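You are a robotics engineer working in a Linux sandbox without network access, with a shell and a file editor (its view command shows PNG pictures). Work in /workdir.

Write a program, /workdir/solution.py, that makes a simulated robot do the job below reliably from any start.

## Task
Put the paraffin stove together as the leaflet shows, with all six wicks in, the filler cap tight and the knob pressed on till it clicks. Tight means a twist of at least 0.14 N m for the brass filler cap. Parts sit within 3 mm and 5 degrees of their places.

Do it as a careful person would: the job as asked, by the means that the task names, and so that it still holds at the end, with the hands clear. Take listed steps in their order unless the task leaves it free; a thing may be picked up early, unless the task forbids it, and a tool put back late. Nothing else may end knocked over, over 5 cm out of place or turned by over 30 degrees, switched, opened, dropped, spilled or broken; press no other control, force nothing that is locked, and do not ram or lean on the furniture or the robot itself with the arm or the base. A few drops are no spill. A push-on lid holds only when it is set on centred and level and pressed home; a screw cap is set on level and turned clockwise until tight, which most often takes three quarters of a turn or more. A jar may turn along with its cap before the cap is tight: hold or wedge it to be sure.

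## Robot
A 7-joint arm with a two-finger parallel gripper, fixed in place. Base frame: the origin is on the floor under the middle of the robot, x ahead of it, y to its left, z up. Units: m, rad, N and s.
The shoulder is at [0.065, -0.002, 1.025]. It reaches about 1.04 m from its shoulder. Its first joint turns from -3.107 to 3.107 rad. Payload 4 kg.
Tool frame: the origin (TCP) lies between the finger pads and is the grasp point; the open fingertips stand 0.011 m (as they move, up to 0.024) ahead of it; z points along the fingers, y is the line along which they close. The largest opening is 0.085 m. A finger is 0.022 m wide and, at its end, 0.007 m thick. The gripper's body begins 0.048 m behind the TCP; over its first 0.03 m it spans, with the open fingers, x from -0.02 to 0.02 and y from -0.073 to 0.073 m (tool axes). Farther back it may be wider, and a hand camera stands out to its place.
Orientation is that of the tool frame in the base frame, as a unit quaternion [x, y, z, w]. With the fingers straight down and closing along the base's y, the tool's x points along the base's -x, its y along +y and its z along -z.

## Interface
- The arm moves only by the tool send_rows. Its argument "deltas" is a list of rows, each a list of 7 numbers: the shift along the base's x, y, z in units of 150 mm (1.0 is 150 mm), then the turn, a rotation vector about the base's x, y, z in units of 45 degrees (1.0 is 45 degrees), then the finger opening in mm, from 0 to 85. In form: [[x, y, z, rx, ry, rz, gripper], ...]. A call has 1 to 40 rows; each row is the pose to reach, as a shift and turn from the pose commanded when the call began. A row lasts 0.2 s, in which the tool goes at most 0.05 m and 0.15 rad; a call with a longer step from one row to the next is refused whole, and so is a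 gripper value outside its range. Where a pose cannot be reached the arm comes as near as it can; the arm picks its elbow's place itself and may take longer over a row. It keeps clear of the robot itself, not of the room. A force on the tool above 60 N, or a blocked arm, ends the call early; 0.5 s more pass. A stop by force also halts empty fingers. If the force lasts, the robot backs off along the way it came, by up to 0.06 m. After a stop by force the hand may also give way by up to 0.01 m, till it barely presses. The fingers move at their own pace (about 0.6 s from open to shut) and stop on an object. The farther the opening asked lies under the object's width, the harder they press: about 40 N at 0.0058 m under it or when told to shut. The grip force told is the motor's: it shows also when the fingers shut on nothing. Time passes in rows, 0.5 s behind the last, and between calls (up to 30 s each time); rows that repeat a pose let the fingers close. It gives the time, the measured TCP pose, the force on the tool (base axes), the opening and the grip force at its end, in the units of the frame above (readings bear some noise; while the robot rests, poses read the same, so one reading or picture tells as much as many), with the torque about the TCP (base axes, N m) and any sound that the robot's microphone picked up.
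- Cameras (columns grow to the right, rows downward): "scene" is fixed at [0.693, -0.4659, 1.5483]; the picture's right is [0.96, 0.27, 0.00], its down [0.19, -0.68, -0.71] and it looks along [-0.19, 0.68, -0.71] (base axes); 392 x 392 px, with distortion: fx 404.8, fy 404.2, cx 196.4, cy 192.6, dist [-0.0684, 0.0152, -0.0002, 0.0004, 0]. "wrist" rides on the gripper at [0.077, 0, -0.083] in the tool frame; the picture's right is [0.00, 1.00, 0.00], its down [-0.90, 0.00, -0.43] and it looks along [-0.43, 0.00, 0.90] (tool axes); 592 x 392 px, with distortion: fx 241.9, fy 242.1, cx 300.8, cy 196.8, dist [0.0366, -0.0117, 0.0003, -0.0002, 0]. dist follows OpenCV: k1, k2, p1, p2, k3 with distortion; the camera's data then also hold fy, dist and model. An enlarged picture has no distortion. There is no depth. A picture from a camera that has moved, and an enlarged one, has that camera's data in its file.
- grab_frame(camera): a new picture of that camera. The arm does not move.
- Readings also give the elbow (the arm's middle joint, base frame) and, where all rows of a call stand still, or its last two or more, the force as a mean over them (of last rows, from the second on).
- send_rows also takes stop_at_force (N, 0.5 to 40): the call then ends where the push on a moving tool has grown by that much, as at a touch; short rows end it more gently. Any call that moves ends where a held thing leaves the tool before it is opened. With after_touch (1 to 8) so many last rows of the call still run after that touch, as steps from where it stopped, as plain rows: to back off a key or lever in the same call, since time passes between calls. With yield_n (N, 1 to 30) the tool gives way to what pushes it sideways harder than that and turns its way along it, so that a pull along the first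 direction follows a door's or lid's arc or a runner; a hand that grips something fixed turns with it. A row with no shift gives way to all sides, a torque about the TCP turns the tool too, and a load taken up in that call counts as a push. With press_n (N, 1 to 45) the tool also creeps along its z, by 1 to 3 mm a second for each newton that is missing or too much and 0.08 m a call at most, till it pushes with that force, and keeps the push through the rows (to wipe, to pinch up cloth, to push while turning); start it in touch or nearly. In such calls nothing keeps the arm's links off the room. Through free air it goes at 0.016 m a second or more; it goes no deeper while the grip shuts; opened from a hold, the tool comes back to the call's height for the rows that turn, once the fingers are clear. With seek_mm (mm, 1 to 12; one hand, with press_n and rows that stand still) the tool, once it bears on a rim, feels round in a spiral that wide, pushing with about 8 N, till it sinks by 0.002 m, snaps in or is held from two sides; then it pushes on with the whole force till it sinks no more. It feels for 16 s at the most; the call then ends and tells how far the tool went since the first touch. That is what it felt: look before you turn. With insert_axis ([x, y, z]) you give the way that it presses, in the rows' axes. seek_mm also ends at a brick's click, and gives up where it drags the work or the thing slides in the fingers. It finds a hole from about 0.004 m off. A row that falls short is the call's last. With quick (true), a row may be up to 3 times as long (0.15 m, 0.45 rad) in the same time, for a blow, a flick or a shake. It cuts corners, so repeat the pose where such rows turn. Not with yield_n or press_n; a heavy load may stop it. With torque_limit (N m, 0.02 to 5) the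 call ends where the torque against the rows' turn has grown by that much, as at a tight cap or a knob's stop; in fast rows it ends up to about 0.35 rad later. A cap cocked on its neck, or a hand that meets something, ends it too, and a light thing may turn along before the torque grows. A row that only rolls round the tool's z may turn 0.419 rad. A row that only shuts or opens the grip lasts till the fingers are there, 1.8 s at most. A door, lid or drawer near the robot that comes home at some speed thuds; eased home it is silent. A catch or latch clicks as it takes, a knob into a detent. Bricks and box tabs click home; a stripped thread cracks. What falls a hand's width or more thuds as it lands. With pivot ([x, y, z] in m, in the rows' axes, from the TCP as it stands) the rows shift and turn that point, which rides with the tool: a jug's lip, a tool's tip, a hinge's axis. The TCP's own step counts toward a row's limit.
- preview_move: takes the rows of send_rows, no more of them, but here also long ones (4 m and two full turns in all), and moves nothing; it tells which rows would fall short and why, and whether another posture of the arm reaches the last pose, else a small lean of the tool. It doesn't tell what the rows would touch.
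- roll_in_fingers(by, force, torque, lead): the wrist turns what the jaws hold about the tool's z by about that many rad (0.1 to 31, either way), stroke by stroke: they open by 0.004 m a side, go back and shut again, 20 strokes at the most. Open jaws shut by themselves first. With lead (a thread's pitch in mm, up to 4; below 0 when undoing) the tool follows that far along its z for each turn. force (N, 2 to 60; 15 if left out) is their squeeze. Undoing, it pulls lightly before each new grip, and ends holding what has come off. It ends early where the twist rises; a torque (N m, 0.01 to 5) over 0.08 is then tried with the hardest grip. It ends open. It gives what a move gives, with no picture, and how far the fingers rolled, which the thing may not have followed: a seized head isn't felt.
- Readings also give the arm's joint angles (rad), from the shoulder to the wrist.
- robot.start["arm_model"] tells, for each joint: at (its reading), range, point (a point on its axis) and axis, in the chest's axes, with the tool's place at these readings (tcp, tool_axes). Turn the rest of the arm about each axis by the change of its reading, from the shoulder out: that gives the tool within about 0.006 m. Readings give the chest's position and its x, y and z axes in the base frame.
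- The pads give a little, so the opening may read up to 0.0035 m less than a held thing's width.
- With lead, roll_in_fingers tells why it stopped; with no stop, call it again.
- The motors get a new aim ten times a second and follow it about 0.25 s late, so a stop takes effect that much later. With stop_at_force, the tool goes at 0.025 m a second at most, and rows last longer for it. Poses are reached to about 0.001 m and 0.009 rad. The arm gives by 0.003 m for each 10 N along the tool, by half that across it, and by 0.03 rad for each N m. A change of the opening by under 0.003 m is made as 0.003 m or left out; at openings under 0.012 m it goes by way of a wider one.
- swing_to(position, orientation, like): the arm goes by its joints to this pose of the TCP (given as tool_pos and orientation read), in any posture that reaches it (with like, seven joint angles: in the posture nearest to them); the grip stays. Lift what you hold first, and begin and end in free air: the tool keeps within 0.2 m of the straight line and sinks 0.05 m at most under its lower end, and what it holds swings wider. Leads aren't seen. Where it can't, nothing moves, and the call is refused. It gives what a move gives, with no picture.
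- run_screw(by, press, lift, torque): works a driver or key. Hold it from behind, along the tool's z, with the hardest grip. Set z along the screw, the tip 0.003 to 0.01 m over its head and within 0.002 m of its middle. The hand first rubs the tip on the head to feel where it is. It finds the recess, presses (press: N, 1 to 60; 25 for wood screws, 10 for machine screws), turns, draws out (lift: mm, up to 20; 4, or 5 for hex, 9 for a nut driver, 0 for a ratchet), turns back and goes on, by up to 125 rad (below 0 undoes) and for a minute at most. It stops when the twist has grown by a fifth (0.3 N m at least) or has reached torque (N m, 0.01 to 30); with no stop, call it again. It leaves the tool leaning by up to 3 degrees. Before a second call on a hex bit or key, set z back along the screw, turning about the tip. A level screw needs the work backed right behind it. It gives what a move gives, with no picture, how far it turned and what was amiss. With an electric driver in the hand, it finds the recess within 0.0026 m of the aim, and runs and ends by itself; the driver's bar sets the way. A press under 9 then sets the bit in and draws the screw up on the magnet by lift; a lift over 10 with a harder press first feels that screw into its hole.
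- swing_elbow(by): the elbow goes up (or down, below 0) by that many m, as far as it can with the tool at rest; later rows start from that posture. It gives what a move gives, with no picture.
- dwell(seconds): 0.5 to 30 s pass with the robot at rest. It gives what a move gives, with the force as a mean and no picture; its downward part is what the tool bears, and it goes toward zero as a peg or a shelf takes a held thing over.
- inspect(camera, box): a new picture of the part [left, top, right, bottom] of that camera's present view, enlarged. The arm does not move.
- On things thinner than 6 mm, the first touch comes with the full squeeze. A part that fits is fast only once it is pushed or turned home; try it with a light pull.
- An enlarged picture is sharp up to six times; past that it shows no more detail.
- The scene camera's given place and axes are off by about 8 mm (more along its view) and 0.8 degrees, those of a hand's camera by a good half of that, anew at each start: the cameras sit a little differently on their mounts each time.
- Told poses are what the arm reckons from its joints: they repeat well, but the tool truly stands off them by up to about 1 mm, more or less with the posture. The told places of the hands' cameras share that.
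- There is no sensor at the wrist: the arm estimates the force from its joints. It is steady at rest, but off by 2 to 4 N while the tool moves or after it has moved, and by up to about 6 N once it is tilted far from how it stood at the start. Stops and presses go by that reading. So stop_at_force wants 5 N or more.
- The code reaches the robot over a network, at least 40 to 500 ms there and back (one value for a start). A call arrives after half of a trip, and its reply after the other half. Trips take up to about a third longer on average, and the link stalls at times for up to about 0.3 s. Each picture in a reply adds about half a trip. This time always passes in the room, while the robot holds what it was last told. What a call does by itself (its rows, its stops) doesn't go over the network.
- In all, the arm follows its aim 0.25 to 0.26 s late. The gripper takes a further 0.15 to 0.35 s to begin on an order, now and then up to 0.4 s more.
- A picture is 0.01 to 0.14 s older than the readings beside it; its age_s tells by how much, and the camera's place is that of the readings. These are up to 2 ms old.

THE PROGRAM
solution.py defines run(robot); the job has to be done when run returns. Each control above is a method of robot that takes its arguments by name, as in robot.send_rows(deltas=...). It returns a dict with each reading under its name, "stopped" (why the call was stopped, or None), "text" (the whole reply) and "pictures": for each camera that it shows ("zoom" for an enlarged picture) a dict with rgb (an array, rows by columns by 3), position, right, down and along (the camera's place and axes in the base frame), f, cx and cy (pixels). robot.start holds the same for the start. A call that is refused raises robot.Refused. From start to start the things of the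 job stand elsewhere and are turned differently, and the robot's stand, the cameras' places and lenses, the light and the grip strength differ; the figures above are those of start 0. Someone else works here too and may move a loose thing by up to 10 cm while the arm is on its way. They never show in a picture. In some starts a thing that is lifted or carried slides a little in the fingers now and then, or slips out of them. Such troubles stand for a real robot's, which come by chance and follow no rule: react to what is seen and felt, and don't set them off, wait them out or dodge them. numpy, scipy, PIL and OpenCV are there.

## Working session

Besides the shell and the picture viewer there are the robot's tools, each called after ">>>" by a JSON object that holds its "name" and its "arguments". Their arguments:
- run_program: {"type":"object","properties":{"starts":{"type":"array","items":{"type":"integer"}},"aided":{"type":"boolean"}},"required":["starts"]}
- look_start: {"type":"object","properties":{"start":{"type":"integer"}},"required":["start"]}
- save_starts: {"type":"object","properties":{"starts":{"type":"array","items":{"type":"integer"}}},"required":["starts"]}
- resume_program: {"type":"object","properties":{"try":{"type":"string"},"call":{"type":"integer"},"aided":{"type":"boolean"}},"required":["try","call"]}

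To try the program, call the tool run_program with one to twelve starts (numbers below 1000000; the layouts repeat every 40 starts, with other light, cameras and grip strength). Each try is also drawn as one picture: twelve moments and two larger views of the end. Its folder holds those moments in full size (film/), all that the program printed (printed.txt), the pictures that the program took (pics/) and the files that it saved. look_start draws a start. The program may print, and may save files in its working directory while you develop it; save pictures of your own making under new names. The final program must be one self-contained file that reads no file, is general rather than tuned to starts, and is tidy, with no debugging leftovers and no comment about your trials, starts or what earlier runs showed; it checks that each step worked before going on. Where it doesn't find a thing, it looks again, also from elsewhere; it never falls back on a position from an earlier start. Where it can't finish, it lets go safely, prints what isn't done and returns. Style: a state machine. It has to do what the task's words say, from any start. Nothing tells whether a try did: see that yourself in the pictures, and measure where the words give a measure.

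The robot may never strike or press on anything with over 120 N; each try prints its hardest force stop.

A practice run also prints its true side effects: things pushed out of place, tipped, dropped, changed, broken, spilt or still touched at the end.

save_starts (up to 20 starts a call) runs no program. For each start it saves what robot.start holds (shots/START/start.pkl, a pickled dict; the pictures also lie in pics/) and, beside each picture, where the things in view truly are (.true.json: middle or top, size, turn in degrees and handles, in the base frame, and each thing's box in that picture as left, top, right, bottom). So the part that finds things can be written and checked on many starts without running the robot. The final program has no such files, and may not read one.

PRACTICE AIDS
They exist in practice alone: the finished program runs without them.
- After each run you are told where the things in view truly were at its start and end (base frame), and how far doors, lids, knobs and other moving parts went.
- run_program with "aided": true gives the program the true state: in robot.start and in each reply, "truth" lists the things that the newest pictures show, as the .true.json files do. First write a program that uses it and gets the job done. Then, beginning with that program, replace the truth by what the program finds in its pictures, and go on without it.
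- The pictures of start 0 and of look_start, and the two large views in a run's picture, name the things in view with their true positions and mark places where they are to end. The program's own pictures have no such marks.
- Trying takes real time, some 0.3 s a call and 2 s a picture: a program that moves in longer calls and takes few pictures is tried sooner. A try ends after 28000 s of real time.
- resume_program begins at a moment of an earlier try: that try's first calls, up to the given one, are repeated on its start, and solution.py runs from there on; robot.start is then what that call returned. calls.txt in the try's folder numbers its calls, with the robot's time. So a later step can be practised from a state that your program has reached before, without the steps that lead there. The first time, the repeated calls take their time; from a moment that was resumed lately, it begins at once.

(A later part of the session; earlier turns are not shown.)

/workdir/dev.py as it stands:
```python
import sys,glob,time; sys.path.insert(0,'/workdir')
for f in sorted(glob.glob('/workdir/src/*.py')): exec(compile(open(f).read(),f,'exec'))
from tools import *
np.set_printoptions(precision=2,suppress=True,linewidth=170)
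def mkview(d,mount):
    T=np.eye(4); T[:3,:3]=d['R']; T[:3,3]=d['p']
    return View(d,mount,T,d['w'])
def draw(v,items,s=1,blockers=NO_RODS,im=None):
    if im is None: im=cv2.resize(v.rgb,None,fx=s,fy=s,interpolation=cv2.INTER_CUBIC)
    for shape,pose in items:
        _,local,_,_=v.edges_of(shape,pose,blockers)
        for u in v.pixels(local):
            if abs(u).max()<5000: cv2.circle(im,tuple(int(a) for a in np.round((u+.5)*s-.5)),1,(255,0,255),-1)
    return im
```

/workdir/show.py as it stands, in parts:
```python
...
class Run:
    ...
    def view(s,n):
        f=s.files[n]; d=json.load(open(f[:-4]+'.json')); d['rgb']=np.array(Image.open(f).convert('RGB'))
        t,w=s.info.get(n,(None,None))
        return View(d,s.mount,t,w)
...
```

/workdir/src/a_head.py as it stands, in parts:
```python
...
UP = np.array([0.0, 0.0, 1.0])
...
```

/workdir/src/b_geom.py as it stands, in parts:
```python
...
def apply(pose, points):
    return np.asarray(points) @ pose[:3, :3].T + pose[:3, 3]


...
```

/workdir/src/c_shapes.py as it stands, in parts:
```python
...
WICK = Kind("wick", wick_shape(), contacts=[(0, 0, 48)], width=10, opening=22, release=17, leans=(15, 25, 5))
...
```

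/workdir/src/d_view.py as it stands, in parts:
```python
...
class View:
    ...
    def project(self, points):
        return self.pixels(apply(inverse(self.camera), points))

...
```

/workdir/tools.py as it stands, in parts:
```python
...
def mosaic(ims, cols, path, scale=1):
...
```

>>> {"name": "run_program", "arguments": {"starts": [9,3,2,0], "aided": true}}

```text
start 9: the program ran to its end; ended at 594 s after 486 calls; force stops 0; side effects: none; picture: runs/017_start9/film.png
truly, at the start (base frame, m): stove tank middle [0.513, 0.357, 0.79], turned -45.0 degrees; cotton wick middle [0.15, 0.55, 0.772], turned -31.0 degrees; cotton wick middle [0.186, 0.529, 0.772], turned -31.0 degrees; cotton wick middle [0.222, 0.507, 0.772], turned -31.0 degrees; cotton wick middle [0.258, 0.485, 0.772], turned -31.0 degrees; cotton wick middle [0.172, 0.588, 0.772], turned -31.0 degrees; stove leg middle [0.244, 0.545, 0.818], turned -31.0 degrees; stove leg middle [0.28, 0.523, 0.818], turned -31.0 degrees; stove leg middle [0.316, 0.501, 0.818], turned -31.0 degrees; inner burner sleeve middle [0.602, 0.059, 0.77], turned 116.0 degrees; outer burner sleeve middle [0.531, 0.14, 0.775], turned 48.0 degrees; green chimney middle [0.419, 0.535, 0.787], turned -45.0 degrees; black top ring middle [0.742, 0.163, 0.748], turned -45.0 degrees; pan support middle [0.392, 0.769, 0.755], turned 122.0 degrees; brass filler cap middle [0.725, -0.026, 0.748], turned -64.0 degrees; red wick knob middle [0.651, -0.017, 0.749], turned 7.0 degrees
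truly, at the end (base frame, m):

start 3: the program ran to its end; ended at 573 s after 382 calls; force stops 0; side effects: none; picture: runs/017_start3/film.png
truly, at the start (base frame, m): stove tank middle [0.371, 0.357, 0.79], turned -45.0 degrees; cotton wick middle [0.04, 0.564, 0.772], turned -50.0 degrees; cotton wick middle [0.067, 0.532, 0.772], turned -50.0 degrees; cotton wick middle [0.094, 0.5, 0.772], turned -50.0 degrees; cotton wick middle [0.121, 0.468, 0.772], turned -50.0 degrees; cotton wick middle [0.147, 0.435, 0.772], turned -50.0 degrees; cotton wick middle [0.074, 0.593, 0.772], turned -50.0 degrees; stove leg middle [0.127, 0.528, 0.818], turned -50.0 degrees; stove leg middle [0.154, 0.496, 0.818], turned -50.0 degrees; stove leg middle [0.181, 0.464, 0.818], turned -50.0 degrees; inner burner sleeve middle [0.47, 0.078, 0.77], turned -51.0 degrees; outer burner sleeve middle [0.399, 0.149, 0.775], turned -42.0 degrees; green chimney middle [0.285, 0.532, 0.787], turned -47.0 degrees; black top ring middle [0.601, 0.163, 0.748], turned -45.0 degrees; pan support middle [0.189, 0.682, 0.755], turned -164.0 degrees; brass filler cap middle [0.507, 0.294, 0.748], turned -37.0 degrees
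truly, at the end (base frame, m): stove tank middle [0.375, 0.353, 0.79], turned -49.0 degrees; cotton wick middle [0.255, 0.41, 0.767], turned -98.0 degrees; cotton wick middle [0.354, 0.377, 0.822], turned 5.0 degrees; cotton wick middle [0.396, 0.328, 0.822], turned -177.0 degrees; cotton wick middle [0.386, 0.384, 0.822], turned -89.0 degrees; cotton wick middle [0.408, 0.359, 0.822], turned -141.0 degrees; stove leg middle [0.39, 0.272, 0.868], turned -90.0 degrees; stove leg middle [0.296, 0.381, 0.869], turned -79.0 degrees; stove leg middle [0.437, 0.406, 0.868], turned -124.0 degrees; inner burner sleeve middle [0.371, 0.345, 0.859], turned 1.0 degrees; outer burner sleeve middle [0.625, 0.183, 0.784], turned 54.0 degrees; green chimney middle [0.582, 0.352, 0.814], turned -155.0 degrees; black top ring middle [0.601, 0.163, 0.748], turned -45.0 degrees; pan support middle [0.357, 0.341, 0.892], turned 133.0 degrees; brass filler cap middle [0.311, 0.298, 0.837], turned -101.0 degrees; red wick knob middle [0.454, 0.325, 0.837], turned -78.0 degrees

start 2: the program crashed; ended at 492 s after 302 calls; force stops 0; side effects: none; picture: runs/017_start2/film.png
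truly, at the start (base frame, m): stove tank middle [0.583, 0.428, 0.79], turned -45.0 degrees; cotton wick middle [0.224, 0.607, 0.772], turned -46.0 degrees; cotton wick middle [0.254, 0.577, 0.772], turned -46.0 degrees; cotton wick middle [0.283, 0.547, 0.772], turned -46.0 degrees; cotton wick middle [0.312, 0.517, 0.772], turned -46.0 degrees; cotton wick middle [0.341, 0.487, 0.772], turned -46.0 degrees; cotton wick middle [0.256, 0.638, 0.772], turned -46.0 degrees; stove leg middle [0.314, 0.578, 0.818], turned -46.0 degrees; stove leg middle [0.344, 0.548, 0.818], turned -46.0 degrees; stove leg middle [0.373, 0.517, 0.818], turned -46.0 degrees; inner burner sleeve middle [0.671, 0.146, 0.77], turned -22.0 degrees; outer burner sleeve middle [0.619, 0.231, 0.775], turned -45.0 degrees; green chimney middle [0.499, 0.613, 0.787], turned -47.0 degrees; black top ring middle [0.842, 0.205, 0.748], turned -52.0 degrees; pan support middle [0.45, 0.807, 0.755], turned -159.0 degrees; brass filler cap middle [0.713, 0.083, 0.748], turned 53.0 degrees
truly, at the end (base frame, m): stove tank middle [0.59, 0.419, 0.79], turned -51.0 degrees; cotton wick middle [0.558, 0.414, 0.822], turned -121.0 degrees; cotton wick middle [0.611, 0.393, 0.822], turned -124.0 degrees; cotton wick middle [0.601, 0.45, 0.822], turned -48.0 degrees; cotton wick middle [0.623, 0.425, 0.822], turned -91.0 degrees; cotton wick middle [0.541, 0.335, 0.8], turned -40.0 degrees; stove leg middle [0.315, 0.577, 0.818], turned -46.0 degrees; stove leg middle [0.344, 0.547, 0.818], turned -46.0 degrees; stove leg middle [0.374, 0.517, 0.818], turned -46.0 degrees; inner burner sleeve middle [0.48, 0.528, 0.77], turned 127.0 degrees; outer burner sleeve middle [0.591, 0.419, 0.86], turned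 49.0 degrees; green chimney middle [0.499, 0.613, 0.787], turned -47.0 degrees; black top ring middle [0.842, 0.205, 0.748], turned -52.0 degrees; pan support middle [0.45, 0.807, 0.755], turned -159.0 degrees; brass filler cap middle [0.525, 0.367, 0.837], turned 108.0 degrees; red wick knob middle [0.668, 0.389, 0.837], turned -96.0 degrees
                                                                                                                                                                                                                                                                                                                                                                                                                                                                                                                                                                                                                                                                                                                                                                                                                                                                                                                                                                                                                                                                                                                                                          
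Traceback (most recent call last):
  File "solution.py", line 1575, in _run
    try: state = state()
                 ~~~~~^^
  File "solution.py", line 1504, in g
    return f(self, *a)
  File "solution.py", line 1394, in line_up
    self.measure_both()
    ~~~~~~~~~~~~~~~~~^^
  File "solution.py", line 1504, in g
    return f(self, *a)
  File "solution.py", line 1388, in measure_both
    raise Trouble("the tank is not seen")
<run_path>.Trouble: the tank is not seen

During handling of the above exception, another exception occurred:

Traceback (most recent call last):
  File "solution.py", line 1588, in run
    job.run()
    ~~~~~~~^^
  File "solution.py", line 1579, in _run
    p = origin(self.arm.tool); self.robot.dwell(seconds=1.5); self.arm.set_opening(self.part.kind.release); self.arm.move(moved(self.arm.tool, UP*.05))
                                                              ~~~~~~~~~~~~~~~~~~~~^^^^^^^^^^^^^^^^^^^^^^^^
  File "solution.py", line 808, in set_opening
    self._send([self.tool])
    ~~~~~~~~~~^^^^^^^^^^^^^
  File "solution.py", line 772, in _send
    raise Trouble("the arm fell short")
<run_path>.Trouble: the arm fell short

start 0: the program ran to its end; ended at 630 s after 381 calls; force stops 0; side effects: none; picture: runs/017_start0/film.png
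truly, at the start (base frame, m): stove tank middle [0.576, 0.366, 0.79], turned -48.0 degrees; cotton wick middle [0.235, 0.527, 0.772], turned -44.0 degrees; cotton wick middle [0.265, 0.498, 0.772], turned -44.0 degrees; cotton wick middle [0.295, 0.468, 0.772], turned -44.0 degrees; cotton wick middle [0.325, 0.439, 0.772], turned -44.0 degrees; cotton wick middle [0.355, 0.41, 0.772], turned -44.0 degrees; cotton wick middle [0.265, 0.558, 0.772], turned -44.0 degrees; stove leg middle [0.326, 0.5, 0.818], turned -44.0 degrees; stove leg middle [0.356, 0.47, 0.818], turned -44.0 degrees; stove leg middle [0.386, 0.441, 0.818], turned -44.0 degrees; inner burner sleeve middle [0.55, 0.174, 0.77], turned -64.0 degrees; outer burner sleeve middle [0.641, 0.137, 0.775], turned -44.0 degrees; green chimney middle [0.463, 0.529, 0.787], turned -43.0 degrees; black top ring middle [0.828, 0.17, 0.748], turned -44.0 degrees; pan support middle [0.38, 0.693, 0.755], turned 145.0 degrees; brass filler cap middle [0.799, -0.022, 0.748], turned 68.0 degrees
truly, at the end (base frame, m): stove tank middle [0.579, 0.403, 0.79], turned -59.0 degrees; cotton wick middle [0.284, 0.497, 0.791], turned -10.0 degrees; cotton wick middle [0.563, 0.431, 0.822], turned 15.0 degrees; cotton wick middle [0.596, 0.374, 0.822], turned 148.0 degrees; cotton wick middle [0.596, 0.432, 0.822], turned -48.0 degrees; cotton wick middle [0.613, 0.403, 0.822], turned -99.0 degrees; cotton wick middle [0.562, 0.373, 0.822], turned -50.0 degrees; stove leg middle [0.58, 0.321, 0.868], turned -14.0 degrees; stove leg middle [0.507, 0.443, 0.868], turned -134.0 degrees; stove leg middle [0.65, 0.444, 0.868], turned -120.0 degrees; inner burner sleeve middle [0.58, 0.402, 0.855], turned -48.0 degrees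; outer burner sleeve middle [0.579, 0.402, 0.86], turned -14.0 degrees; green chimney middle [0.579, 0.404, 0.872], turned -56.0 degrees; black top ring middle [0.599, 0.312, 0.841], turned -6.0 degrees; pan support middle [0.578, 0.403, 0.942], turned 123.0 degrees; brass filler cap middle [0.507, 0.36, 0.837], turned 104.0 degrees
```

```bash
cd /workdir; for r in runs/017_*; do echo $r; grep -E "v 2..5|TROUBLE|after:|HELD|Error|left the|complete" $r/printed.txt | cut -c1-200; done
```

```text
runs/017_start0
     fit tank v 2..5 score 0.73 (575.4 366.1 0.0) tilt 0.0 yaw -48.5
     HELD prior: no truth w 27.6 | post: no truth
     HELD prior: no truth w 27.6 | post: no truth
     HELD prior: true-est [-0.8 -0.8  0.7] tilt 1 yaw 113.0 ft [0.854, 0.871] w 31.5 | post: true-est [-0.7 -1.2 -1.1] ti
     HELD prior: true-est [-0.4 -0.3 -1. ] tilt 1 yaw 113.0 ft [0.843, 0.862] w 31.5 | post: true-est [-0.4 -0.5 -1.6] ti
     HELD prior: true-est [-0.4 -0.3 -0.6] tilt 1 yaw -94.0 ft [0.846, 0.9] w 9.6 | post: true-est [-0.5 -0.1 -0.6] ti
     HELD prior: true-est [-0.4  0.2 -0. ] tilt 0 yaw -94.0 ft [0.829, 0.883] w 9.6 | post: true-est [ 0.4  0.1 -0.2] ti
     HELD prior: true-est [ 0.8 -0.3 -0.4] tilt 1 yaw -94.0 ft [0.83, 0.885] w 9.6 | post: true-est [ 0.9 -0.4 -0.4] ti
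     HELD prior: true-est [-0.3 -0.7  0.5] tilt 1 yaw -39.0 ft [0.846, 0.9] w 9.6 | post: true-est [-1.  -2.3  3.1] ti
     HELD prior: true-est [-1.1 -2.4  2.7] tilt 6 yaw -39.0 ft [0.832, 0.887] w 9.6 | post: true-est [-1.1 -2.5  2.5] ti
     HELD prior: true-est [-0.5  0.2 -0.1] tilt 1 yaw 154.0 ft [0.846, 0.9] w 9.9 | post: true-est [ 0.5 -0.3 -0.2] ti
     HELD prior: true-est [0.4 0.  0.5] tilt 2 yaw 153.0 ft [0.83, 0.884] w 9.9 | post: true-est [ 0.3 -0.   0.4] ti
     HELD prior: true-est [ 0.4 -0.4 -0.1] tilt 1 yaw 5.0 ft [0.846, 0.9] w 9.9 | post: true-est [-0.5  1.7 14.5] ti
     HELD prior: true-est [-0.2  0.4 15. ] tilt 4 yaw 6.0 ft [0.845, 0.9] w 9.9 | post: true-est [-0.5  0.8 15.1] ti
     HELD prior: true-est [-0.3  1.1 15.5] tilt 4 yaw 6.0 ft [0.845, 0.9] w 9.9 | post: true-est [-0.5  0.8 15.5] ti
     HELD prior: true-est [-0.8  1.4 14.7] tilt 4 yaw 6.0 ft [0.845, 0.9] w 9.9 | post: true-est [-0.4  1.3 14.8] ti
     HELD prior: true-est [-0.3  1.4 15. ] tilt 4 yaw 6.0 ft [0.845, 0.9] w 9.9 | post: true-est [-0.3  1.4 15. ] ti
TROUBLE lower wick it does not go in
  after: true-est [  -2.5    2.5 -113.8] tilt 0 yaw 20.0 ft [0.795, 0.849] from [562.5 383.5 908.8]
     HELD prior: true-est [-0.7  0.1  1. ] tilt 0 yaw -52.0 ft [0.846, 0.901] w 9.9 | post: true-est [ 0.2 -0.1  1.2] ti
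     HELD prior: true-est [ 0.5 -0.3  0.8] tilt 1 yaw -52.0 ft [0.831, 0.885] w 9.9 | post: true-est [ 1.3  0.8 13. ] ti
     HELD prior: true-est [ 1.1  0.1 13. ] tilt 5 yaw -52.0 ft [0.842, 0.897] w 9.9 | post: true-est [ 0.8  0.2 12.7] ti
     HELD prior: true-est [ 0.7 -0.3 12.5] tilt 4 yaw -51.0 ft [0.843, 0.897] w 9.9 | post: true-est [ 1.2  0.3 12.4] ti
     HELD prior: true-est [ 0.4  0.2 12.5] tilt 4 yaw -51.0 ft [0.842, 0.896] w 9.9 | post: true-est [ 0.3  0.3 12.4] ti
     HELD prior: true-est [ 1.1 -0.1 12.1] tilt 3 yaw -51.0 ft [0.842, 0.897] w 9.9 | post: true-est [ 1.   0.3 11.9] ti
   !! stopped in row 10: the held thing left the tool; the commanded pose is now the measured one | thud | F [-0.8  0.7 -0.8] w 0.0 tcp [299.2 488.2 964. ] q [ 0.9  0.5 -0.3  1.6  0.2  0.9 -0.3] []
TROUBLE carry wick the fingers are empty
  after: true-est [ -15.2    8.8 -200. ] tilt 0 yaw -10.0 ft [0.764, 0.818] from [299.2 488.2 964. ]
     HELD prior: true-est [ -4.6  -5.1 -13.3] tilt 11 yaw -42.0 ft [0.846, 0.913] w 44.7 | post: true-est [ 1.3 -0.   2.4] ti
     HELD prior: true-est [ 0.8 -0.4  2.4] tilt 2 yaw -48.0 ft [0.865, 0.927] w 44.7 | post: true-est [ 0.6 -0.1  0.5] ti
     HELD prior: true-est [-0.   0.4  0.4] tilt 0 yaw -48.0 ft [0.855, 0.915] w 44.7 | post: true-est [-0.3 -0.1  0.6] ti
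     HELD prior: true-est [0.3 0.4 1.2] tilt 1 yaw -14.0 ft [0.898, 0.97] w 3.6 | post: true-est [0.6 0.1 1.2] tilt 
     HELD prior: true-est [ 0.7 -0.8  0.9] tilt 0 yaw -14.0 ft [0.854, 0.925] w 3.6 | post: true-est [ 0.8 -0.9  0.4] ti
     HELD prior: true-est [1.  0.2 1.1] tilt 2 yaw -57.0 ft [0.909, 1.008] w 2.7 | post: true-est [ 0.5 -0.7  0.8] ti
     HELD prior: true-est [-0.7 -0.2  0.8] tilt 0 yaw -57.0 ft [0.851, 0.947] w 2.7 | post: true-est [-0.3 -0.2  0.5] ti
     HELD prior: true-est [-1.  -0.  -0.5] tilt 0 yaw -120.0 ft [0.934, 1.081] w 17.7 | post: true-est [-0.4  0.  -0.3] ti
     HELD prior: true-est [ 0.3 -0.1  0.5] tilt 0 yaw -120.0 ft [0.83, 0.977] w 17.7 | post: true-est [ 0.7 -0.1 -0.2] ti
     HELD prior: true-est [-0.   0.1 -0.4] tilt 0 yaw -134.0 ft [0.839, 0.986] w 17.7 | post: true-est [ 0.8  0.1 -0.5] ti
     HELD prior: true-est [ 0.2 -0.4 -0. ] tilt 0 yaw -134.0 ft [0.829, 0.976] w 17.7 | post: true-est [ 0.2 -0.4 -0.2] ti
     HELD prior: true-est [-0.  -0.6 -0.3] tilt 0 yaw -15.0 ft [0.932, 1.079] w 17.1 | post: true-est [-0.  -0.3 -0. ] ti
     HELD prior: true-est [0.5 1.  0.7] tilt 0 yaw -15.0 ft [0.83, 0.977] w 17.1 | post: true-est [0.7 1.1 6.9] tilt 
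     HELD prior: true-est [-0.1  1.4  6.3] tilt 0 yaw -15.0 ft [0.837, 0.984] w 17.1 | post: true-est [0.2 1.  5.7] tilt 
     HELD prior: true-est [-1.5  1.  -4. ] tilt 2 yaw -10.0 ft [0.948, 0.972] w 2.1 | post: true-est [-1.5 -1.3 -0.5] ti
TROUBLE line_up top ring the tank is not seen
  after: true-est [100.7   4.4 -44.1] tilt 0 yaw -10.0 ft [0.942, 0.959] from [475.3 398.6 985.8]
     HELD prior: true-est [ 0.4 -0.2  0.9] tilt 1 yaw 120.0 ft [0.954, 0.987] w 6.0 | post: true-est [ 0.7 -0.4  0.3] ti
TROUBLE line_up pan support the tank is not seen
  after: true-est [ 26.   16.3 -63.3] tilt 12 yaw 123.0 ft [0.906, 0.977] from [552.  386.7 989.8]
The stove is complete.
runs/017_start2
     fit tank v 2..5 score 0.75 (584.6 426.7 0.4) tilt 0.0 yaw -44.9
     HELD prior: no truth w 27.6 | post: no truth
     HELD prior: no truth w 27.6 | post: no truth
     HELD prior: true-est [-0.8 -0.1  0.6] tilt 0 yaw 113.0 ft [0.854, 0.871] w 31.6 | post: true-est [-1.7 -0.5 -1.9] ti
     HELD prior: true-est [-1.9 -1.2 -2.9] tilt 3 yaw 113.0 ft [0.842, 0.862] w 31.6 | post: true-est [-2.2 -0.8 -2.9] ti
     HELD prior: true-est [-1.8 -0.7 -2.8] tilt 0 yaw 114.0 ft [0.842, 0.86] w 31.6 | post: true-est [-1.7 -0.2 -2.8] ti
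     HELD prior: true-est [-2.1 -0.1 -3.1] tilt 1 yaw 114.0 ft [0.843, 0.86] w 31.6 | post: true-est [-2.2 -0.1 -2.8] ti
     HELD prior: true-est [-1.1  0.2 -0.3] tilt 1 yaw -90.0 ft [0.846, 0.9] w 9.6 | post: true-est [-0.9  0.6 -0.2] ti
     HELD prior: true-est [-0.9  0.8  0.1] tilt 1 yaw -90.0 ft [0.83, 0.884] w 9.6 | post: true-est [-1.2  1.   0.6] ti
     HELD prior: true-est [-1.   1.  -0.5] tilt 1 yaw -51.0 ft [0.846, 0.9] w 10.0 | post: true-est [-1.1  2.6 13.8] ti
     HELD prior: true-est [-0.9  1.6 14.1] tilt 6 yaw -51.0 ft [0.843, 0.898] w 10.0 | post: true-est [-1.   1.6 14. ] ti
     HELD prior: true-est [-0.4  0.8 -0.2] tilt 0 yaw -119.0 ft [0.847, 0.901] w 10.0 | post: true-est [-0.6  1.4  0.2] ti
     HELD prior: true-est [-0.9  2.   0.1] tilt 1 yaw -119.0 ft [0.83, 0.885] w 10.0 | post: true-est [-0.7  1.7 -0.1] ti
     HELD prior: true-est [-0.6  0.9  0.1] tilt 1 yaw -5.0 ft [0.846, 0.901] w 10.0 | post: true-est [-1.1  1.   3.2] ti
     HELD prior: true-est [-1.   0.2  3.5] tilt 3 yaw -5.0 ft [0.832, 0.887] w 10.0 | post: true-est [-2.5  3.  18.8] ti
     HELD prior: true-est [-2.6  3.  18.1] tilt 4 yaw -5.0 ft [0.849, 0.903] w 10.0 | post: true-est [-2.6  2.8 17.8] ti
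     HELD prior: true-est [-1.1 -0.5 -0.1] tilt 1 yaw -20.0 ft [0.846, 0.9] w 10.0 | post: true-est [-1.2  0.8  4.3] ti
     HELD prior: true-est [-1.3  1.3  4.6] tilt 3 yaw -20.0 ft [0.834, 0.889] w 10.0 | post: true-est [-1.3  1.9 16.4] ti
     HELD prior: true-est [-2.3 -1.6 15.1] tilt 16 yaw -20.0 ft [0.846, 0.901] w 10.0 | post: true-est [-2.6 -1.4 20.5] ti
     HELD prior: true-est [-2.6 -1.4 20.9] tilt 16 yaw -20.0 ft [0.851, 0.906] w 10.0 | post: true-est [-2.5 -1.5 21. ] ti
     HELD prior: true-est [-0.9  0.8  0.2] tilt 1 yaw -111.0 ft [0.845, 0.9] w 10.0 | post: true-est [-1.   1.   0.6] ti
     HELD prior: true-est [-0.8  1.  -0.3] tilt 2 yaw -111.0 ft [0.83, 0.885] w 10.0 | post: true-est [-0.3  1.  12.7] ti
     HELD prior: true-est [-4.   0.1 12.5] tilt 17 yaw -109.0 ft [0.843, 0.899] w 10.0 | post: true-est [-4.4  0.2 12.7] ti
     HELD prior: true-est [-4.3  0.4 12.8] tilt 17 yaw -110.0 ft [0.843, 0.898] w 10.0 | post: true-est [19.2 13.  -5.1] ti
     HELD prior: true-est [-3.7  0.9 28.9] tilt 16 yaw -110.0 ft [0.858, 0.914] w 10.0 | post: true-est [-4.1  0.6 28.9] ti
     HELD prior: true-est [-1.   0.3 -0.2] tilt 0 yaw 18.0 ft [0.863, 0.924] w 45.2 | post: true-est [-1.1  1.2 -0.3] ti
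     HELD prior: true-est [-1.1  0.6  0.1] tilt 0 yaw 18.0 ft [0.854, 0.915] w 45.2 | post: true-est [-1.5  0.8  0.7] ti
     HELD prior: true-est [-1.3  0.8  0.2] tilt 0 yaw 18.0 ft [0.854, 0.915] w 45.2 | post: true-est [-1.3  0.7 -0.2] ti
     HELD prior: true-est [-1.7  0.5 -0.4] tilt 1 yaw 18.0 ft [0.854, 0.915] w 45.2 | post: true-est [-1.9  0.6 -0.6] ti
     HELD prior: true-est [-1.8  0.3 -0.1] tilt 1 yaw 18.0 ft [0.854, 0.915] w 45.2 | post: true-est [-1.8  0.8 -0.3] ti
TROUBLE lower inner sleeve it does not go in
  after: true-est [ -2.8   9.  -80.4] tilt 3 yaw 19.0 ft [0.832, 0.895] from [583.8 416.  913.4]
     HELD prior: true-est [-0.1  1.2  0.5] tilt 1 yaw -33.0 ft [0.876, 0.949] w 3.6 | post: true-est [-1.2  0.7 -0.4] ti
     HELD prior: true-est [0.8 2.5 0.5] tilt 9 yaw -35.0 ft [0.867, 0.953] w 3.6 | post: true-est [-1.5  0.9 -1. ] ti
     HELD prior: true-est [0.3 7.4 7.2] tilt 21 yaw -7.0 ft [0.845, 0.949] w 4.0 | post: true-est [-1.   2.2 -0.7] ti
     HELD prior: true-est [1.2 1.1 3.8] tilt 9 yaw 62.0 ft [0.865, 0.948] w 5.2 | post: true-est [-0.8  2.7 -0.4] ti
TROUBLE line_up outer sleeve the tank is not seen
runs/017_start3
     fit tank v 2..5 score 0.79 (372.0 357.5 0.2) tilt 0.0 yaw -45.0
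     HELD prior: no truth w 27.8 | post: no truth
     HELD prior: no truth w 27.8 | post: no truth
     HELD prior: no truth w 27.8 | post: no truth
     HELD prior: true-est [-0.8 -0.7 -0.4] tilt 1 yaw -97.0 ft [0.854, 0.871] w 31.4 | post: true-est [-1.5 -0.9 -1.4] ti
     HELD prior: true-est [-1.2 -0.8 -1.2] tilt 1 yaw -97.0 ft [0.844, 0.862] w 31.4 | post: true-est [-1.9 -1.1 -1.3] ti
     HELD prior: true-est [-2.1 -0.8 -0.7] tilt 2 yaw -97.0 ft [0.843, 0.862] w 31.4 | post: true-est [-1.7 -0.4 -1. ] ti
     HELD prior: true-est [-1.2  0.1 -1.7] tilt 1 yaw -97.0 ft [0.843, 0.861] w 31.4 | post: true-est [-1.5 -0.2 -1.7] ti
     HELD prior: true-est [-0.7  0.3  0.7] tilt 1 yaw -139.0 ft [0.845, 0.9] w 10.0 | post: true-est [-0.7  0.4  0.8] ti
     HELD prior: true-est [-0.9 -0.2  0.2] tilt 1 yaw -139.0 ft [0.83, 0.884] w 10.0 | post: true-est [-0.7  0.   0.1] ti
     HELD prior: true-est [-0.9 -1.2  0.7] tilt 1 yaw -84.0 ft [0.846, 0.9] w 10.0 | post: true-est [-0.7  1.1 15.1] ti
     HELD prior: true-est [-0.6  0.3 15.3] tilt 6 yaw -84.0 ft [0.845, 0.9] w 10.0 | post: true-est [-0.1  2.  29.1] ti
     HELD prior: true-est [-2.1 -2.3 29. ] tilt 16 yaw -83.0 ft [0.858, 0.913] w 10.0 | post: true-est [-2.3 -2.7 29. ] ti
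     HELD prior: true-est [-0.   0.4  0.1] tilt 1 yaw -169.0 ft [0.846, 0.9] w 10.0 | post: true-est [-1.8  1.5 -1. ] ti
     HELD prior: true-est [-2.   1.7 -2.4] tilt 13 yaw -168.0 ft [0.828, 0.883] w 10.0 | post: true-est [-1.9  1.7 -2.3] ti
     HELD prior: true-est [-1.3  1.1 -1.9] tilt 13 yaw -168.0 ft [0.827, 0.883] w 10.0 | post: true-est [-1.2  0.9 -2.1] ti
     HELD prior: true-est [-1.7  0.9 -1.9] tilt 13 yaw -168.0 ft [0.827, 0.883] w 10.0 | post: true-est [-1.4  1.2 -2. ] ti
     HELD prior: true-est [-1.8  1.6 -2.3] tilt 12 yaw -169.0 ft [0.827, 0.883] w 10.0 | post: true-est [-2.2  1.4 -2.4] ti
TROUBLE lower wick it does not go in
  after: true-est [  8.7 -10.4 -95.2] tilt 0 yaw -170.0 ft [0.795, 0.849] from [388.3 337.4 890.2]
     HELD prior: true-est [ 0.3 -1.5 -0.5] tilt 0 yaw 11.0 ft [0.846, 0.9] w 10.0 | post: true-est [-0.3 -1.8 -0.6] ti
     HELD prior: true-est [ 0.3 -1.  -0.3] tilt 1 yaw 11.0 ft [0.828, 0.883] w 10.0 | post: true-est [-0.5 -0.5  4.2] ti
     HELD prior: true-est [-0.3 -0.7  3.7] tilt 4 yaw 11.0 ft [0.834, 0.889] w 10.0 | post: true-est [-0.5 -0.7  4. ] ti
     HELD prior: true-est [-0.9 -1.2  4.7] tilt 5 yaw 11.0 ft [0.834, 0.889] w 10.0 | post: true-est [-0.9 -1.5  4.9] ti
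     HELD prior: true-est [-0.5 -0.1 -0.6] tilt 1 yaw -19.0 ft [0.845, 0.899] w 10.0 | post: true-est [-0.5  0.8  9.6] ti
     HELD prior: true-est [-0.7 -1.   9.8] tilt 6 yaw -19.0 ft [0.84, 0.895] w 10.0 | post: true-est [-1.1 -0.6  9.8] ti
   !! stopped in row 22: the held thing left the tool; the commanded pose is now the measured one | thud | F [-3.1 -1.4  1.6] w 0.0 tcp [275.7 391.4 937.4] q [ 1.4  0.3  0.3  1.9  0.1  0.7 -0.7] []
TROUBLE carry wick the fingers are empty
  after: true-est [  78.3  -14.4 -142.4] tilt 0 yaw 5.0 ft [0.795, 0.849] from [275.7 391.4 937.4]
     HELD prior: true-est [-0.8 -1.1  0.5] tilt 0 yaw 4.0 ft [0.862, 0.923] w 44.8 | post: true-est [-1.5 -0.4  0.7] ti
     HELD prior: true-est [-1.  -0.4 -0.2] tilt 1 yaw 4.0 ft [0.855, 0.916] w 44.8 | post: true-est [-0.8 -0.5 -0. ] ti
     HELD prior: true-est [-0.   0.4  0.4] tilt 0 yaw -15.0 ft [0.898, 0.969] w 4.1 | post: true-est [-1.  -0.6  0.1] ti
     HELD prior: true-est [-1.   0.   0.5] tilt 0 yaw -14.0 ft [0.853, 0.924] w 4.1 | post: true-est [-1.3 -0.   0.3] ti
TROUBLE line_up outer sleeve the tank is not seen
  after: true-est [  37.1  -20.3 -102.7] tilt 4 yaw -15.0 ft [0.824, 0.902] from [337.9 373.3 930.7]
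     HELD prior: true-est [  0.8 -10.9  17.1] tilt 25 yaw -66.0 ft [0.863, 1.006] w 6.7 | post: true-est [ 3.  -9.3  4.2] ti
TROUBLE line_up chimney the tank is not seen
  after: true-est [ 253.8  -30.1 -201.6] tilt 139 yaw -155.0 ft [0.724, 0.903] from [328.2 382.1 968.1]
     HELD prior: true-est [-0.   0.4  0. ] tilt 1 yaw -124.0 ft [0.838, 0.985] w 17.8 | post: true-est [-0.1 -0.3  0.1] ti
     HELD prior: true-est [-1.2  0.6 -0.8] tilt 0 yaw -124.0 ft [0.83, 0.977] w 17.8 | post: true-est [-1.   0.5 -0.8] ti
     HELD prior: true-est [-0.4 -0.3 -0.5] tilt 1 yaw -79.0 ft [0.839, 0.986] w 17.0 | post: true-est [-0.5 -0.1 -0.1] ti
     HELD prior: true-est [-1.1 -0.3  0.4] tilt 0 yaw -79.0 ft [0.83, 0.977] w 17.0 | post: true-est [-1.2 -0.3  0.5] ti
     HELD prior: true-est [-0.1  0.1 -0.3] tilt 1 yaw -94.0 ft [0.841, 0.989] w 17.0 | post: true-est [-0.5 -0.3  0.2] ti
     HELD prior: true-est [-0.8  0.1  0.5] tilt 0 yaw -94.0 ft [0.83, 0.977] w 17.0 | post: true-est [-0.9  0.5  0.4] ti
TROUBLE approach top ring too many failures
  after: true-est [  69.5   21.1 -228.7] tilt 0 yaw -45.0 ft [0.74, 0.757] from [531.5 141.9 968.4]
     HELD prior: true-est [-0.5  0.1 -0.5] tilt 0 yaw 131.0 ft [0.956, 0.988] w 5.9 | post: true-est [-0.7 -0.3 -0.5] ti
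     HELD prior: true-est [-0.2  0.1  0. ] tilt 1 yaw 131.0 ft [0.942, 0.977] w 5.9 | post: true-est [-0.2  0.2  0. ] ti
The stove is complete.
runs/017_start9
     fit tank v 2..5 score 0.79 (513.7 357.9 -0.2) tilt 0.0 yaw -45.2
   !! stopped in row 16: the held thing left the tool; the commanded pose is now the measured one | thud | F [ 2.4 -0.7 -0.4] w 0.0 tcp [614.1 199.3 866.3] q [ 0.4  0.7  0.2  1.5 -0.1  0.8  0.1] []
TROUBLE carry knob the fingers are empty
  after: no truth from [614.1 199.3 866.3]
   !! stopped in row 8: the held thing left the tool; the commanded pose is now the measured one | thud | F [ 1.6 -1.2 -0.6] w 0.0 tcp [649.6  57.3 868.7] q [ 0.   0.6  0.   1.6 -0.3  0.6  0.6] []
TROUBLE carry filler cap the fingers are empty
  after: true-est [ -12.6   16.7 -121.2] tilt 90 yaw -173.0 ft [0.737, 0.775] from [649.6  57.3 868.7]
     HELD prior: true-est [-2.  -0.5  0.4] tilt 0 yaw -45.0 ft [0.846, 0.9] w 10.0 | post: true-est [-0.8 -0.8  0.3] ti
TROUBLE line_up wick the tank is not seen
  after: true-est [   2.3    1.7 -114.6] tilt 0 yaw -44.0 ft [0.795, 0.849] from [541.7 364.3 909.6]
     HELD prior: true-est [-0.1 -0.9  0.2] tilt 0 yaw -31.0 ft [0.846, 0.9] w 9.5 | post: true-est [ 0.1  0.5 11.9] ti
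     HELD prior: no truth w 9.5 | post: no truth
     HELD prior: no truth w 9.5 | post: no truth
     HELD prior: no truth w 9.5 | post: no truth
     HELD prior: no truth w 9.5 | post: no truth
     HELD prior: no truth w 9.5 | post: no truth
     HELD prior: no truth w 9.5 | post: no truth
TROUBLE lower wick it does not go in
  after: true-est [  11.5   10.6 -109.4] tilt 0 yaw -45.0 ft [0.795, 0.849] from [457.5 354.4 904.4]
     HELD prior: no truth w 10.0 | post: no truth
     HELD prior: no truth w 10.0 | post: no truth
     HELD prior: no truth w 10.0 | post: no truth
     HELD prior: no truth w 10.0 | post: no truth
     HELD prior: no truth w 10.0 | post: no truth
     HELD prior: no truth w 10.0 | post: no truth
     HELD prior: no truth w 10.0 | post: no truth
TROUBLE lower wick it does not go in
  after: true-est [  9.8 -10.2 -99.6] tilt 0 yaw -145.0 ft [0.795, 0.849] from [473.2 319.2 894.6]
     HELD prior: no truth w 9.5 | post: no truth
     HELD prior: no truth w 9.5 | post: no truth
     HELD prior: no truth w 9.5 | post: no truth
     HELD prior: no truth w 9.5 | post: no truth
     HELD prior: no truth w 9.5 | post: no truth
     HELD prior: no truth w 9.5 | post: no truth
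TROUBLE lower wick it does not go in
  after: true-est [ -10.4    8.4 -108.3] tilt 0 yaw 37.0 ft [0.795, 0.849] from [446.4 347.6 903.3]
     HELD prior: no truth w 10.0 | post: no truth
     HELD prior: no truth w 10.0 | post: no truth
     HELD prior: no truth w 10.0 | post: no truth
     HELD prior: no truth w 10.0 | post: no truth
     HELD prior: no truth w 10.0 | post: no truth
     HELD prior: no truth w 45.6 | post: no truth
     HELD prior: no truth w 45.6 | post: no truth
     HELD prior: no truth w 3.6 | post: no truth
     HELD prior: no truth w 3.6 | post: no truth
     HELD prior: no truth w 4.1 | post: no truth
     HELD prior: no truth w 4.1 | post: no truth
     HELD prior: true-est [-0.6 -0.8  0.6] tilt 0 yaw -74.0 ft [0.838, 0.985] w 17.7 | post: true-est [-0.6 -1.1  0.7] ti
     HELD prior: true-est [-0.5 -1.  -0.1] tilt 0 yaw -74.0 ft [0.831, 0.978] w 17.7 | post: true-est [-0.7 -1.   0.1] ti
     HELD prior: no truth w 17.7 | post: no truth
     HELD prior: no truth w 17.7 | post: no truth
     HELD prior: no truth w 17.7 | post: no truth
     HELD prior: no truth w 17.7 | post: no truth
     HELD prior: no truth w 17.7 | post: no truth
     HELD prior: no truth w 17.7 | post: no truth
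     HELD prior: no truth w 17.2 | post: no truth
     HELD prior: no truth w 17.2 | post: no truth
     HELD prior: no truth w 17.2 | post: no truth
     HELD prior: no truth w 17.2 | post: no truth
     HELD prior: no truth w 17.2 | post: no truth
     HELD prior: no truth w 17.2 | post: no truth
     HELD prior: no truth w 17.2 | post: no truth
TROUBLE lower leg it does not go in
  after: no truth from [375.2 355.2 973. ]
     HELD prior: no truth w 17.2 | post: no truth
     HELD prior: no truth w 17.2 | post: no truth
     HELD prior: no truth w 17.2 | post: no truth
     HELD prior: no truth w 17.2 | post: no truth
     HELD prior: no truth w 17.2 | post: no truth
     HELD prior: no truth w 17.2 | post: no truth
     HELD prior: no truth w 17.2 | post: no truth
     HELD prior: no truth w 17.2 | post: no truth
     HELD prior: no truth w 17.2 | post: no truth
     HELD prior: no truth w 17.2 | post: no truth
TROUBLE lower leg it does not go in
  after: true-est [  34.8  142.9 -177.4] tilt 0 yaw -74.0 ft [0.795, 0.942] from [483.2 249.1 971.9]
     HELD prior: no truth w 3.6 | post: no truth
     HELD prior: no truth w 3.6 | post: no truth
     HELD prior: no truth w 3.6 | post: no truth
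     HELD prior: no truth w 6.0 | post: no truth
TROUBLE line_up pan support the tank is not seen
  after: no truth from [434.9 307.7 994.4]
The stove is complete.
```

```bash
cd /workdir && grep -n -B4 "HELD" runs/017_start0/printed.txt | grep -E "fit wick" | sed -n '1,3p;10,12p;22,24p' | cut -c1-120; grep -A2 "approach wick" runs/017_start0/printed.txt | grep fit | cut -c1-100; python - <<'EOF'
from show import *
R=Run('017_start0')
L=[e for e in R.log if e['name']=='wick']
loose=[e for e in L if e['play'][3]==0 and e['views'][0][0]>19][:3]
held=[e for e in L if e['play'][3]==1.5]
ims=[]
for e in loose[:2]+[held[0],held[9],held[21],held[15]]:
    v=R.view(e['views'][0][0]); 
    g=(255*(v.rgb/255.)**.6).astype(np.uint8)
    im=draw(v,[(WICK.shape,e['start'])],im=cv2.resize(g,None,fx=2,fy=2,interpolation=cv2.INTER_CUBIC),s=2)
    c=v.project(apply(e['start'],UP*.035))*2; x,y=int(np.clip(c[0]-220,0,1184-440)),int(np.clip(c[1]-260,0,784-520))
    ims.append(im[y:y+520,x:x+440])
mosaic(ims,3,'tmp/show.png')
EOF
```

```text
126-     fit wick v [37] score 0.32 (607.7 371.7 106.6) tilt 1.0 yaw 86.4
127-     fit wick v [37] score 0.33 (608.0 371.7 108.8) tilt 1.2 yaw 86.4
128-     fit wick v [37] score 0.32 (603.3 371.5 110.0) tilt 13.4 yaw 86.1
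158-     fit wick v [48] score 0.34 (590.9 389.2 105.5) tilt 1.6 yaw 140.6
159-     fit wick v [48] score 0.45 (591.5 390.1 109.5) tilt 3.7 yaw 140.7
160-     fit wick v [48] score 0.55 (590.7 388.5 103.0) tilt 6.6 yaw 140.7
209-     fit wick v [64] score 0.38 (558.7 386.4 106.0) tilt 1.3 yaw -174.2
210-     fit wick v [64] score 0.46 (559.0 386.0 103.8) tilt 2.6 yaw -174.2
211-     fit wick v [64] score 0.55 (560.5 382.6 91.6) tilt 4.3 yaw -174.2
     fit wick v [36] score 0.72 (354.6 410.0 5.0) tilt 0.0 yaw 135.6
     fit wick v [47] score 0.72 (324.5 439.4 5.0) tilt 0.0 yaw 135.6
     fit wick v [55] score 0.70 (294.2 469.0 5.0) tilt 0.0 yaw 135.6
     fit wick v [63] score 0.71 (264.0 498.7 5.0) tilt 0.0 yaw 135.6
     fit wick v [80] score 0.64 (264.8 559.3 5.0) tilt 0.0 yaw 135.6
     fit wick v [100] score 0.71 (233.9 528.2 5.0) tilt 0.0 yaw 135.6
```

View /workdir/tmp/show.png

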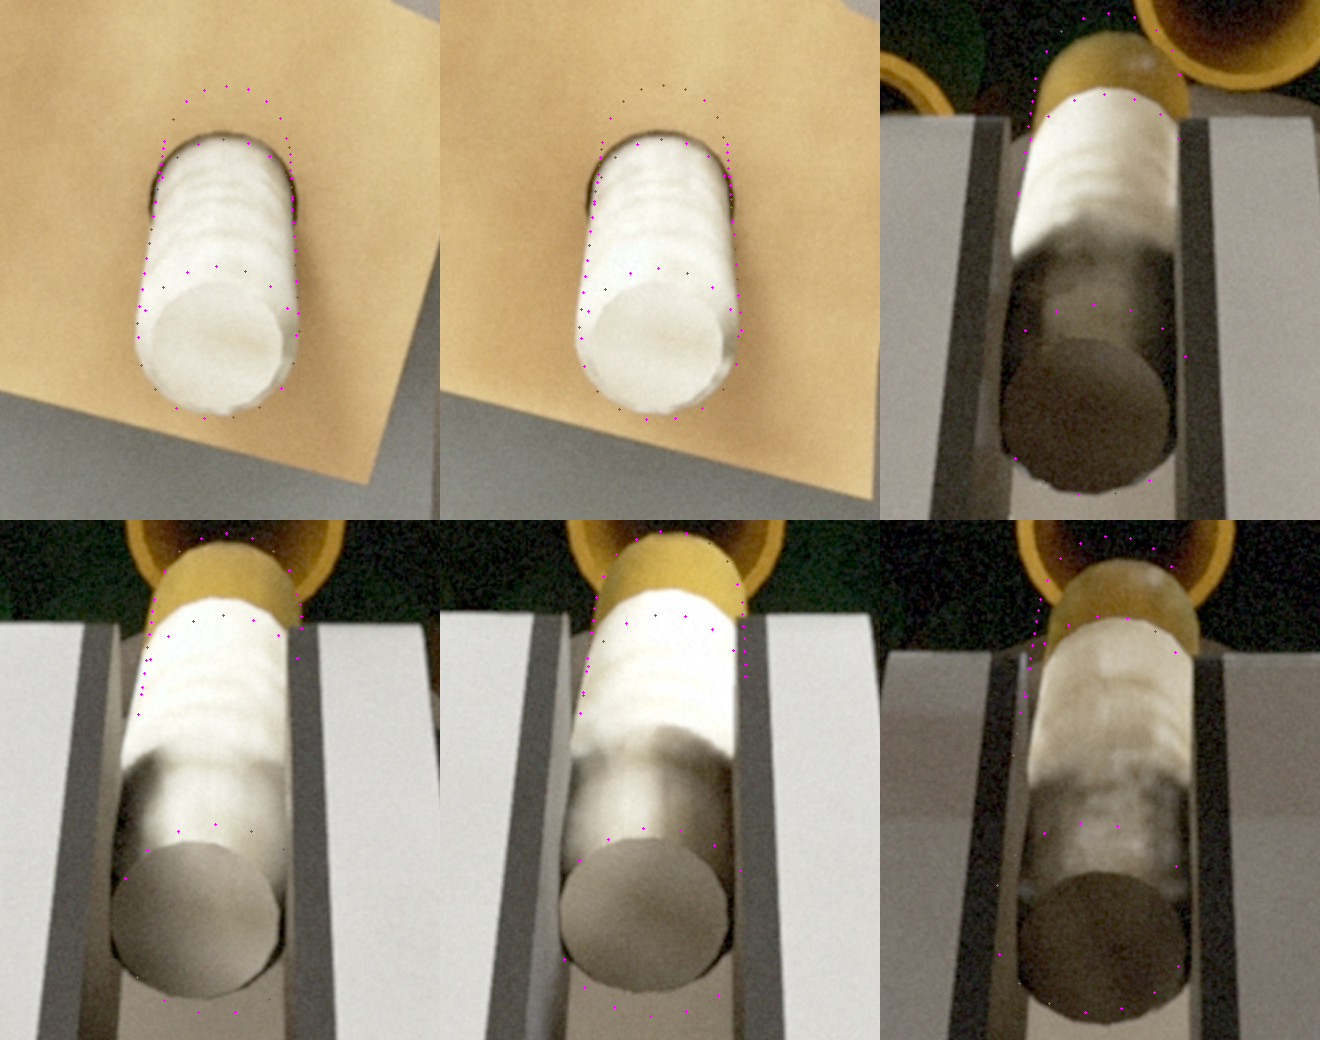

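```bash
cd /workdir && for s in 0 9; do echo == $s; grep -E "fit stove|TROUBLE|>> (tighten|press|search|approach)" runs/017_start$s/printed.txt | awk '/fit stove/{printf "%s%s %s %s%s y%s; ", $4,$5,$7,$8,$9,$14; next}{printf "\n%s %s %s: ", $2,$3,$4}' | cut -c1-250 | head -40; done
```

```text
== 0

approach knob t=80: [21,22] 0.68 (575.8366.1 y-48.5; [24,25] 0.66 (575.9366.3 y-48.5; 
press_knob knob t=104: 
approach filler cap: [29,30] 0.76 (575.5365.9 y-48.7; [32,33] 0.78 (575.3365.8 y-48.7; 
tighten_cap filler cap: 
approach wick t=219: [38,39] 0.72 (578.2359.3 y-54.3; [41,42] 0.69 (578.2359.6 y-54.3; [44,45] 0.70 (578.0359.5 y-54.3; 
approach wick t=247: [49,50] 0.71 (578.3359.8 y-54.2; [52,53] 0.73 (578.3359.7 y-54.2; 
approach wick t=272: [57,58] 0.68 (577.8359.3 y-54.3; [60,61] 0.66 (578.2359.5 y-54.3; 
approach wick t=299: [65,66] 0.64 (577.8359.6 y-54.4; [68,69] 0.63 (578.1359.6 y-54.4; [71,72] 0.62 (578.1359.6 y-54.4; [74,75] 0.61 (577.9359.8 y-54.4; [77,78] 0.62 (577.9359.8 y-54.4; 
lower wick it: 
approach wick t=351: [82,83] 0.63 (578.2359.5 y-54.3; [85,86] 0.61 (578.2359.5 y-54.3; [88,89] 0.60 (578.4359.5 y-54.3; [91,92] 0.60 (578.4359.8 y-54.3; [94,95] 0.61 (578.3359.8 y-54.3; [97,98] 0.62 (578.5359.9 y-54.3; 
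approach wick t=392: 
carry wick the: 
approach inner sleeve: [104,105] 0.03 (571.0360.0 y-50.4; [107]score (578.8 402.60.0) y; [109,110] 0.56 (578.7402.6 y-59.3; [112,113] 0.52 (578.9402.6 y-59.3; 
approach outer sleeve: [117,118] 0.63 (578.5402.7 y-59.4; [120,121] 0.51 (578.6402.8 y-59.3; 
approach chimney t=466: [125,126] 0.42 (578.8403.0 y-59.3; [128,129] 0.38 (578.7402.7 y-59.4; 
approach leg t=491: [133,134] 0.45 (578.9402.4 y-59.3; [136,137] 0.35 (579.0402.7 y-59.4; 
approach leg t=517: [141,142] 0.35 (578.6402.7 y-59.4; [144,145] 0.37 (578.6402.6 y-59.5; 
approach leg t=543: [149,150] 0.41 (578.9402.3 y-59.6; [152,153] 0.36 (578.8402.8 y-59.5; [155,156] 0.35 (578.7402.6 y-59.6; 
approach top ring: [160,161] 0.33 (578.7402.6 y-58.3; [163]score (578.6 402.5-0.0) y; 
line_up top ring: 
approach pan support: [167,168] 0.24 (578.8402.7 y-59.7; [170]score (578.8 402.80.0) y; 
line_up pan support: 
== 9

approach knob t=79: 
carry knob the: 
approach filler cap: 
carry filler cap: 
approach wick t=123: [25,26] 0.03 (506.2363.3 y-48.8; [28]score (466.2 337.80.0) y; 
line_up wick the: 
approach wick t=147: [32,33] 0.05 (505.2350.5 y-41.2; [35]score (460.5 333.90.1) y; [37,38] 0.77 (460.7333.7 y-44.9; [40,41] 0.76 (460.7333.8 y-44.9; [43,44] 0.76 (460.9333.7 y-44.9; [46,47] 0.75 (460.8333.8 y-44.9; [49,50] 0.72 (460.9333.8 y-44.9; [
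lower wick it: 
approach wick t=194: [57,58] 0.81 (461.1333.6 y-44.9; [60,61] 0.79 (461.4333.4 y-44.9; [63,64] 0.78 (461.2333.3 y-44.9; [66,67] 0.72 (461.4333.3 y-45.0; [69,70] 0.73 (461.2333.4 y-45.0; [72,73] 0.72 (461.4333.3 y-45.0; [75,76] 0.73 (461.4333.3 y-45.0
lower wick it: 
approach wick t=238: [80,81] 0.77 (460.4333.4 y-45.2; [83,84] 0.68 (460.7333.4 y-45.1; [86,87] 0.69 (460.5333.6 y-45.1; [89,90] 0.71 (460.3333.4 y-45.2; [92,93] 0.70 (459.8334.2 y-45.1; [95,96] 0.69 (460.0334.0 y-45.1; 
lower wick it: 
approach wick t=285: [100,101] 0.76 (460.1334.2 y-45.1; [103,104] 0.78 (460.3334.2 y-45.1; 
approach wick t=309: [108,109] 0.78 (460.6334.5 y-45.0; [111,112] 0.75 (460.6334.2 y-45.0; [114,115] 0.74 (460.6334.4 y-45.0; 
approach inner sleeve: [119,120] 0.70 (460.4334.6 y-45.0; [122,123] 0.70 (460.5334.6 y-45.0; 
approach outer sleeve: [127,128] 0.56 (460.8334.7 y-45.0; [130,131] 0.61 (460.7334.4 y-45.1; 
approach chimney t=382: [135,136] 0.48 (460.2334.6 y-45.0; [138,139] 0.44 (461.0334.6 y-44.9; 
approach leg t=405: [143,144] 0.42 (460.4335.2 y-45.0; [146,147] 0.43 (460.4335.2 y-45.1; 
approach leg t=427: [151,152] 0.37 (460.4334.4 y-45.3; [154,155] 0.42 (460.4334.3 y-45.2; [157,158] 0.40 (460.6334.3 y-45.3; [160,161] 0.41 (460.3334.4 y-45.2; [163,164] 0.37 (460.5334.4 y-45.2; [166,167] 0.38 (460.5334.5 y-45.3; [169,170] 0.37 (460.
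lower leg it: 
approach leg t=485: [192,193] 0.40 (460.9333.8 y-45.0; [195,196] 0.35 (460.6334.3 y-44.9; [198,199] 0.36 (460.8334.2 y-44.9; [201,202] 0.37 (460.5334.4 y-44.9; [204,205] 0.40 (460.5334.0 y-44.9; [207,208] 0.38 (460.5334.4 y-44.9; [210,211] 0.38 (460.
lower leg it: 
approach top ring: [224,225] 0.48 (460.0334.7 y-46.1; [227,228] 0.55 (459.7334.9 y-50.2; [230,231] 0.52 (460.0334.8 y-44.9; 
approach pan support: [235,236] 0.26 (460.9334.7 y-46.4; [238]score (460.9 334.80.0) y; 
line_up pan support: 
```

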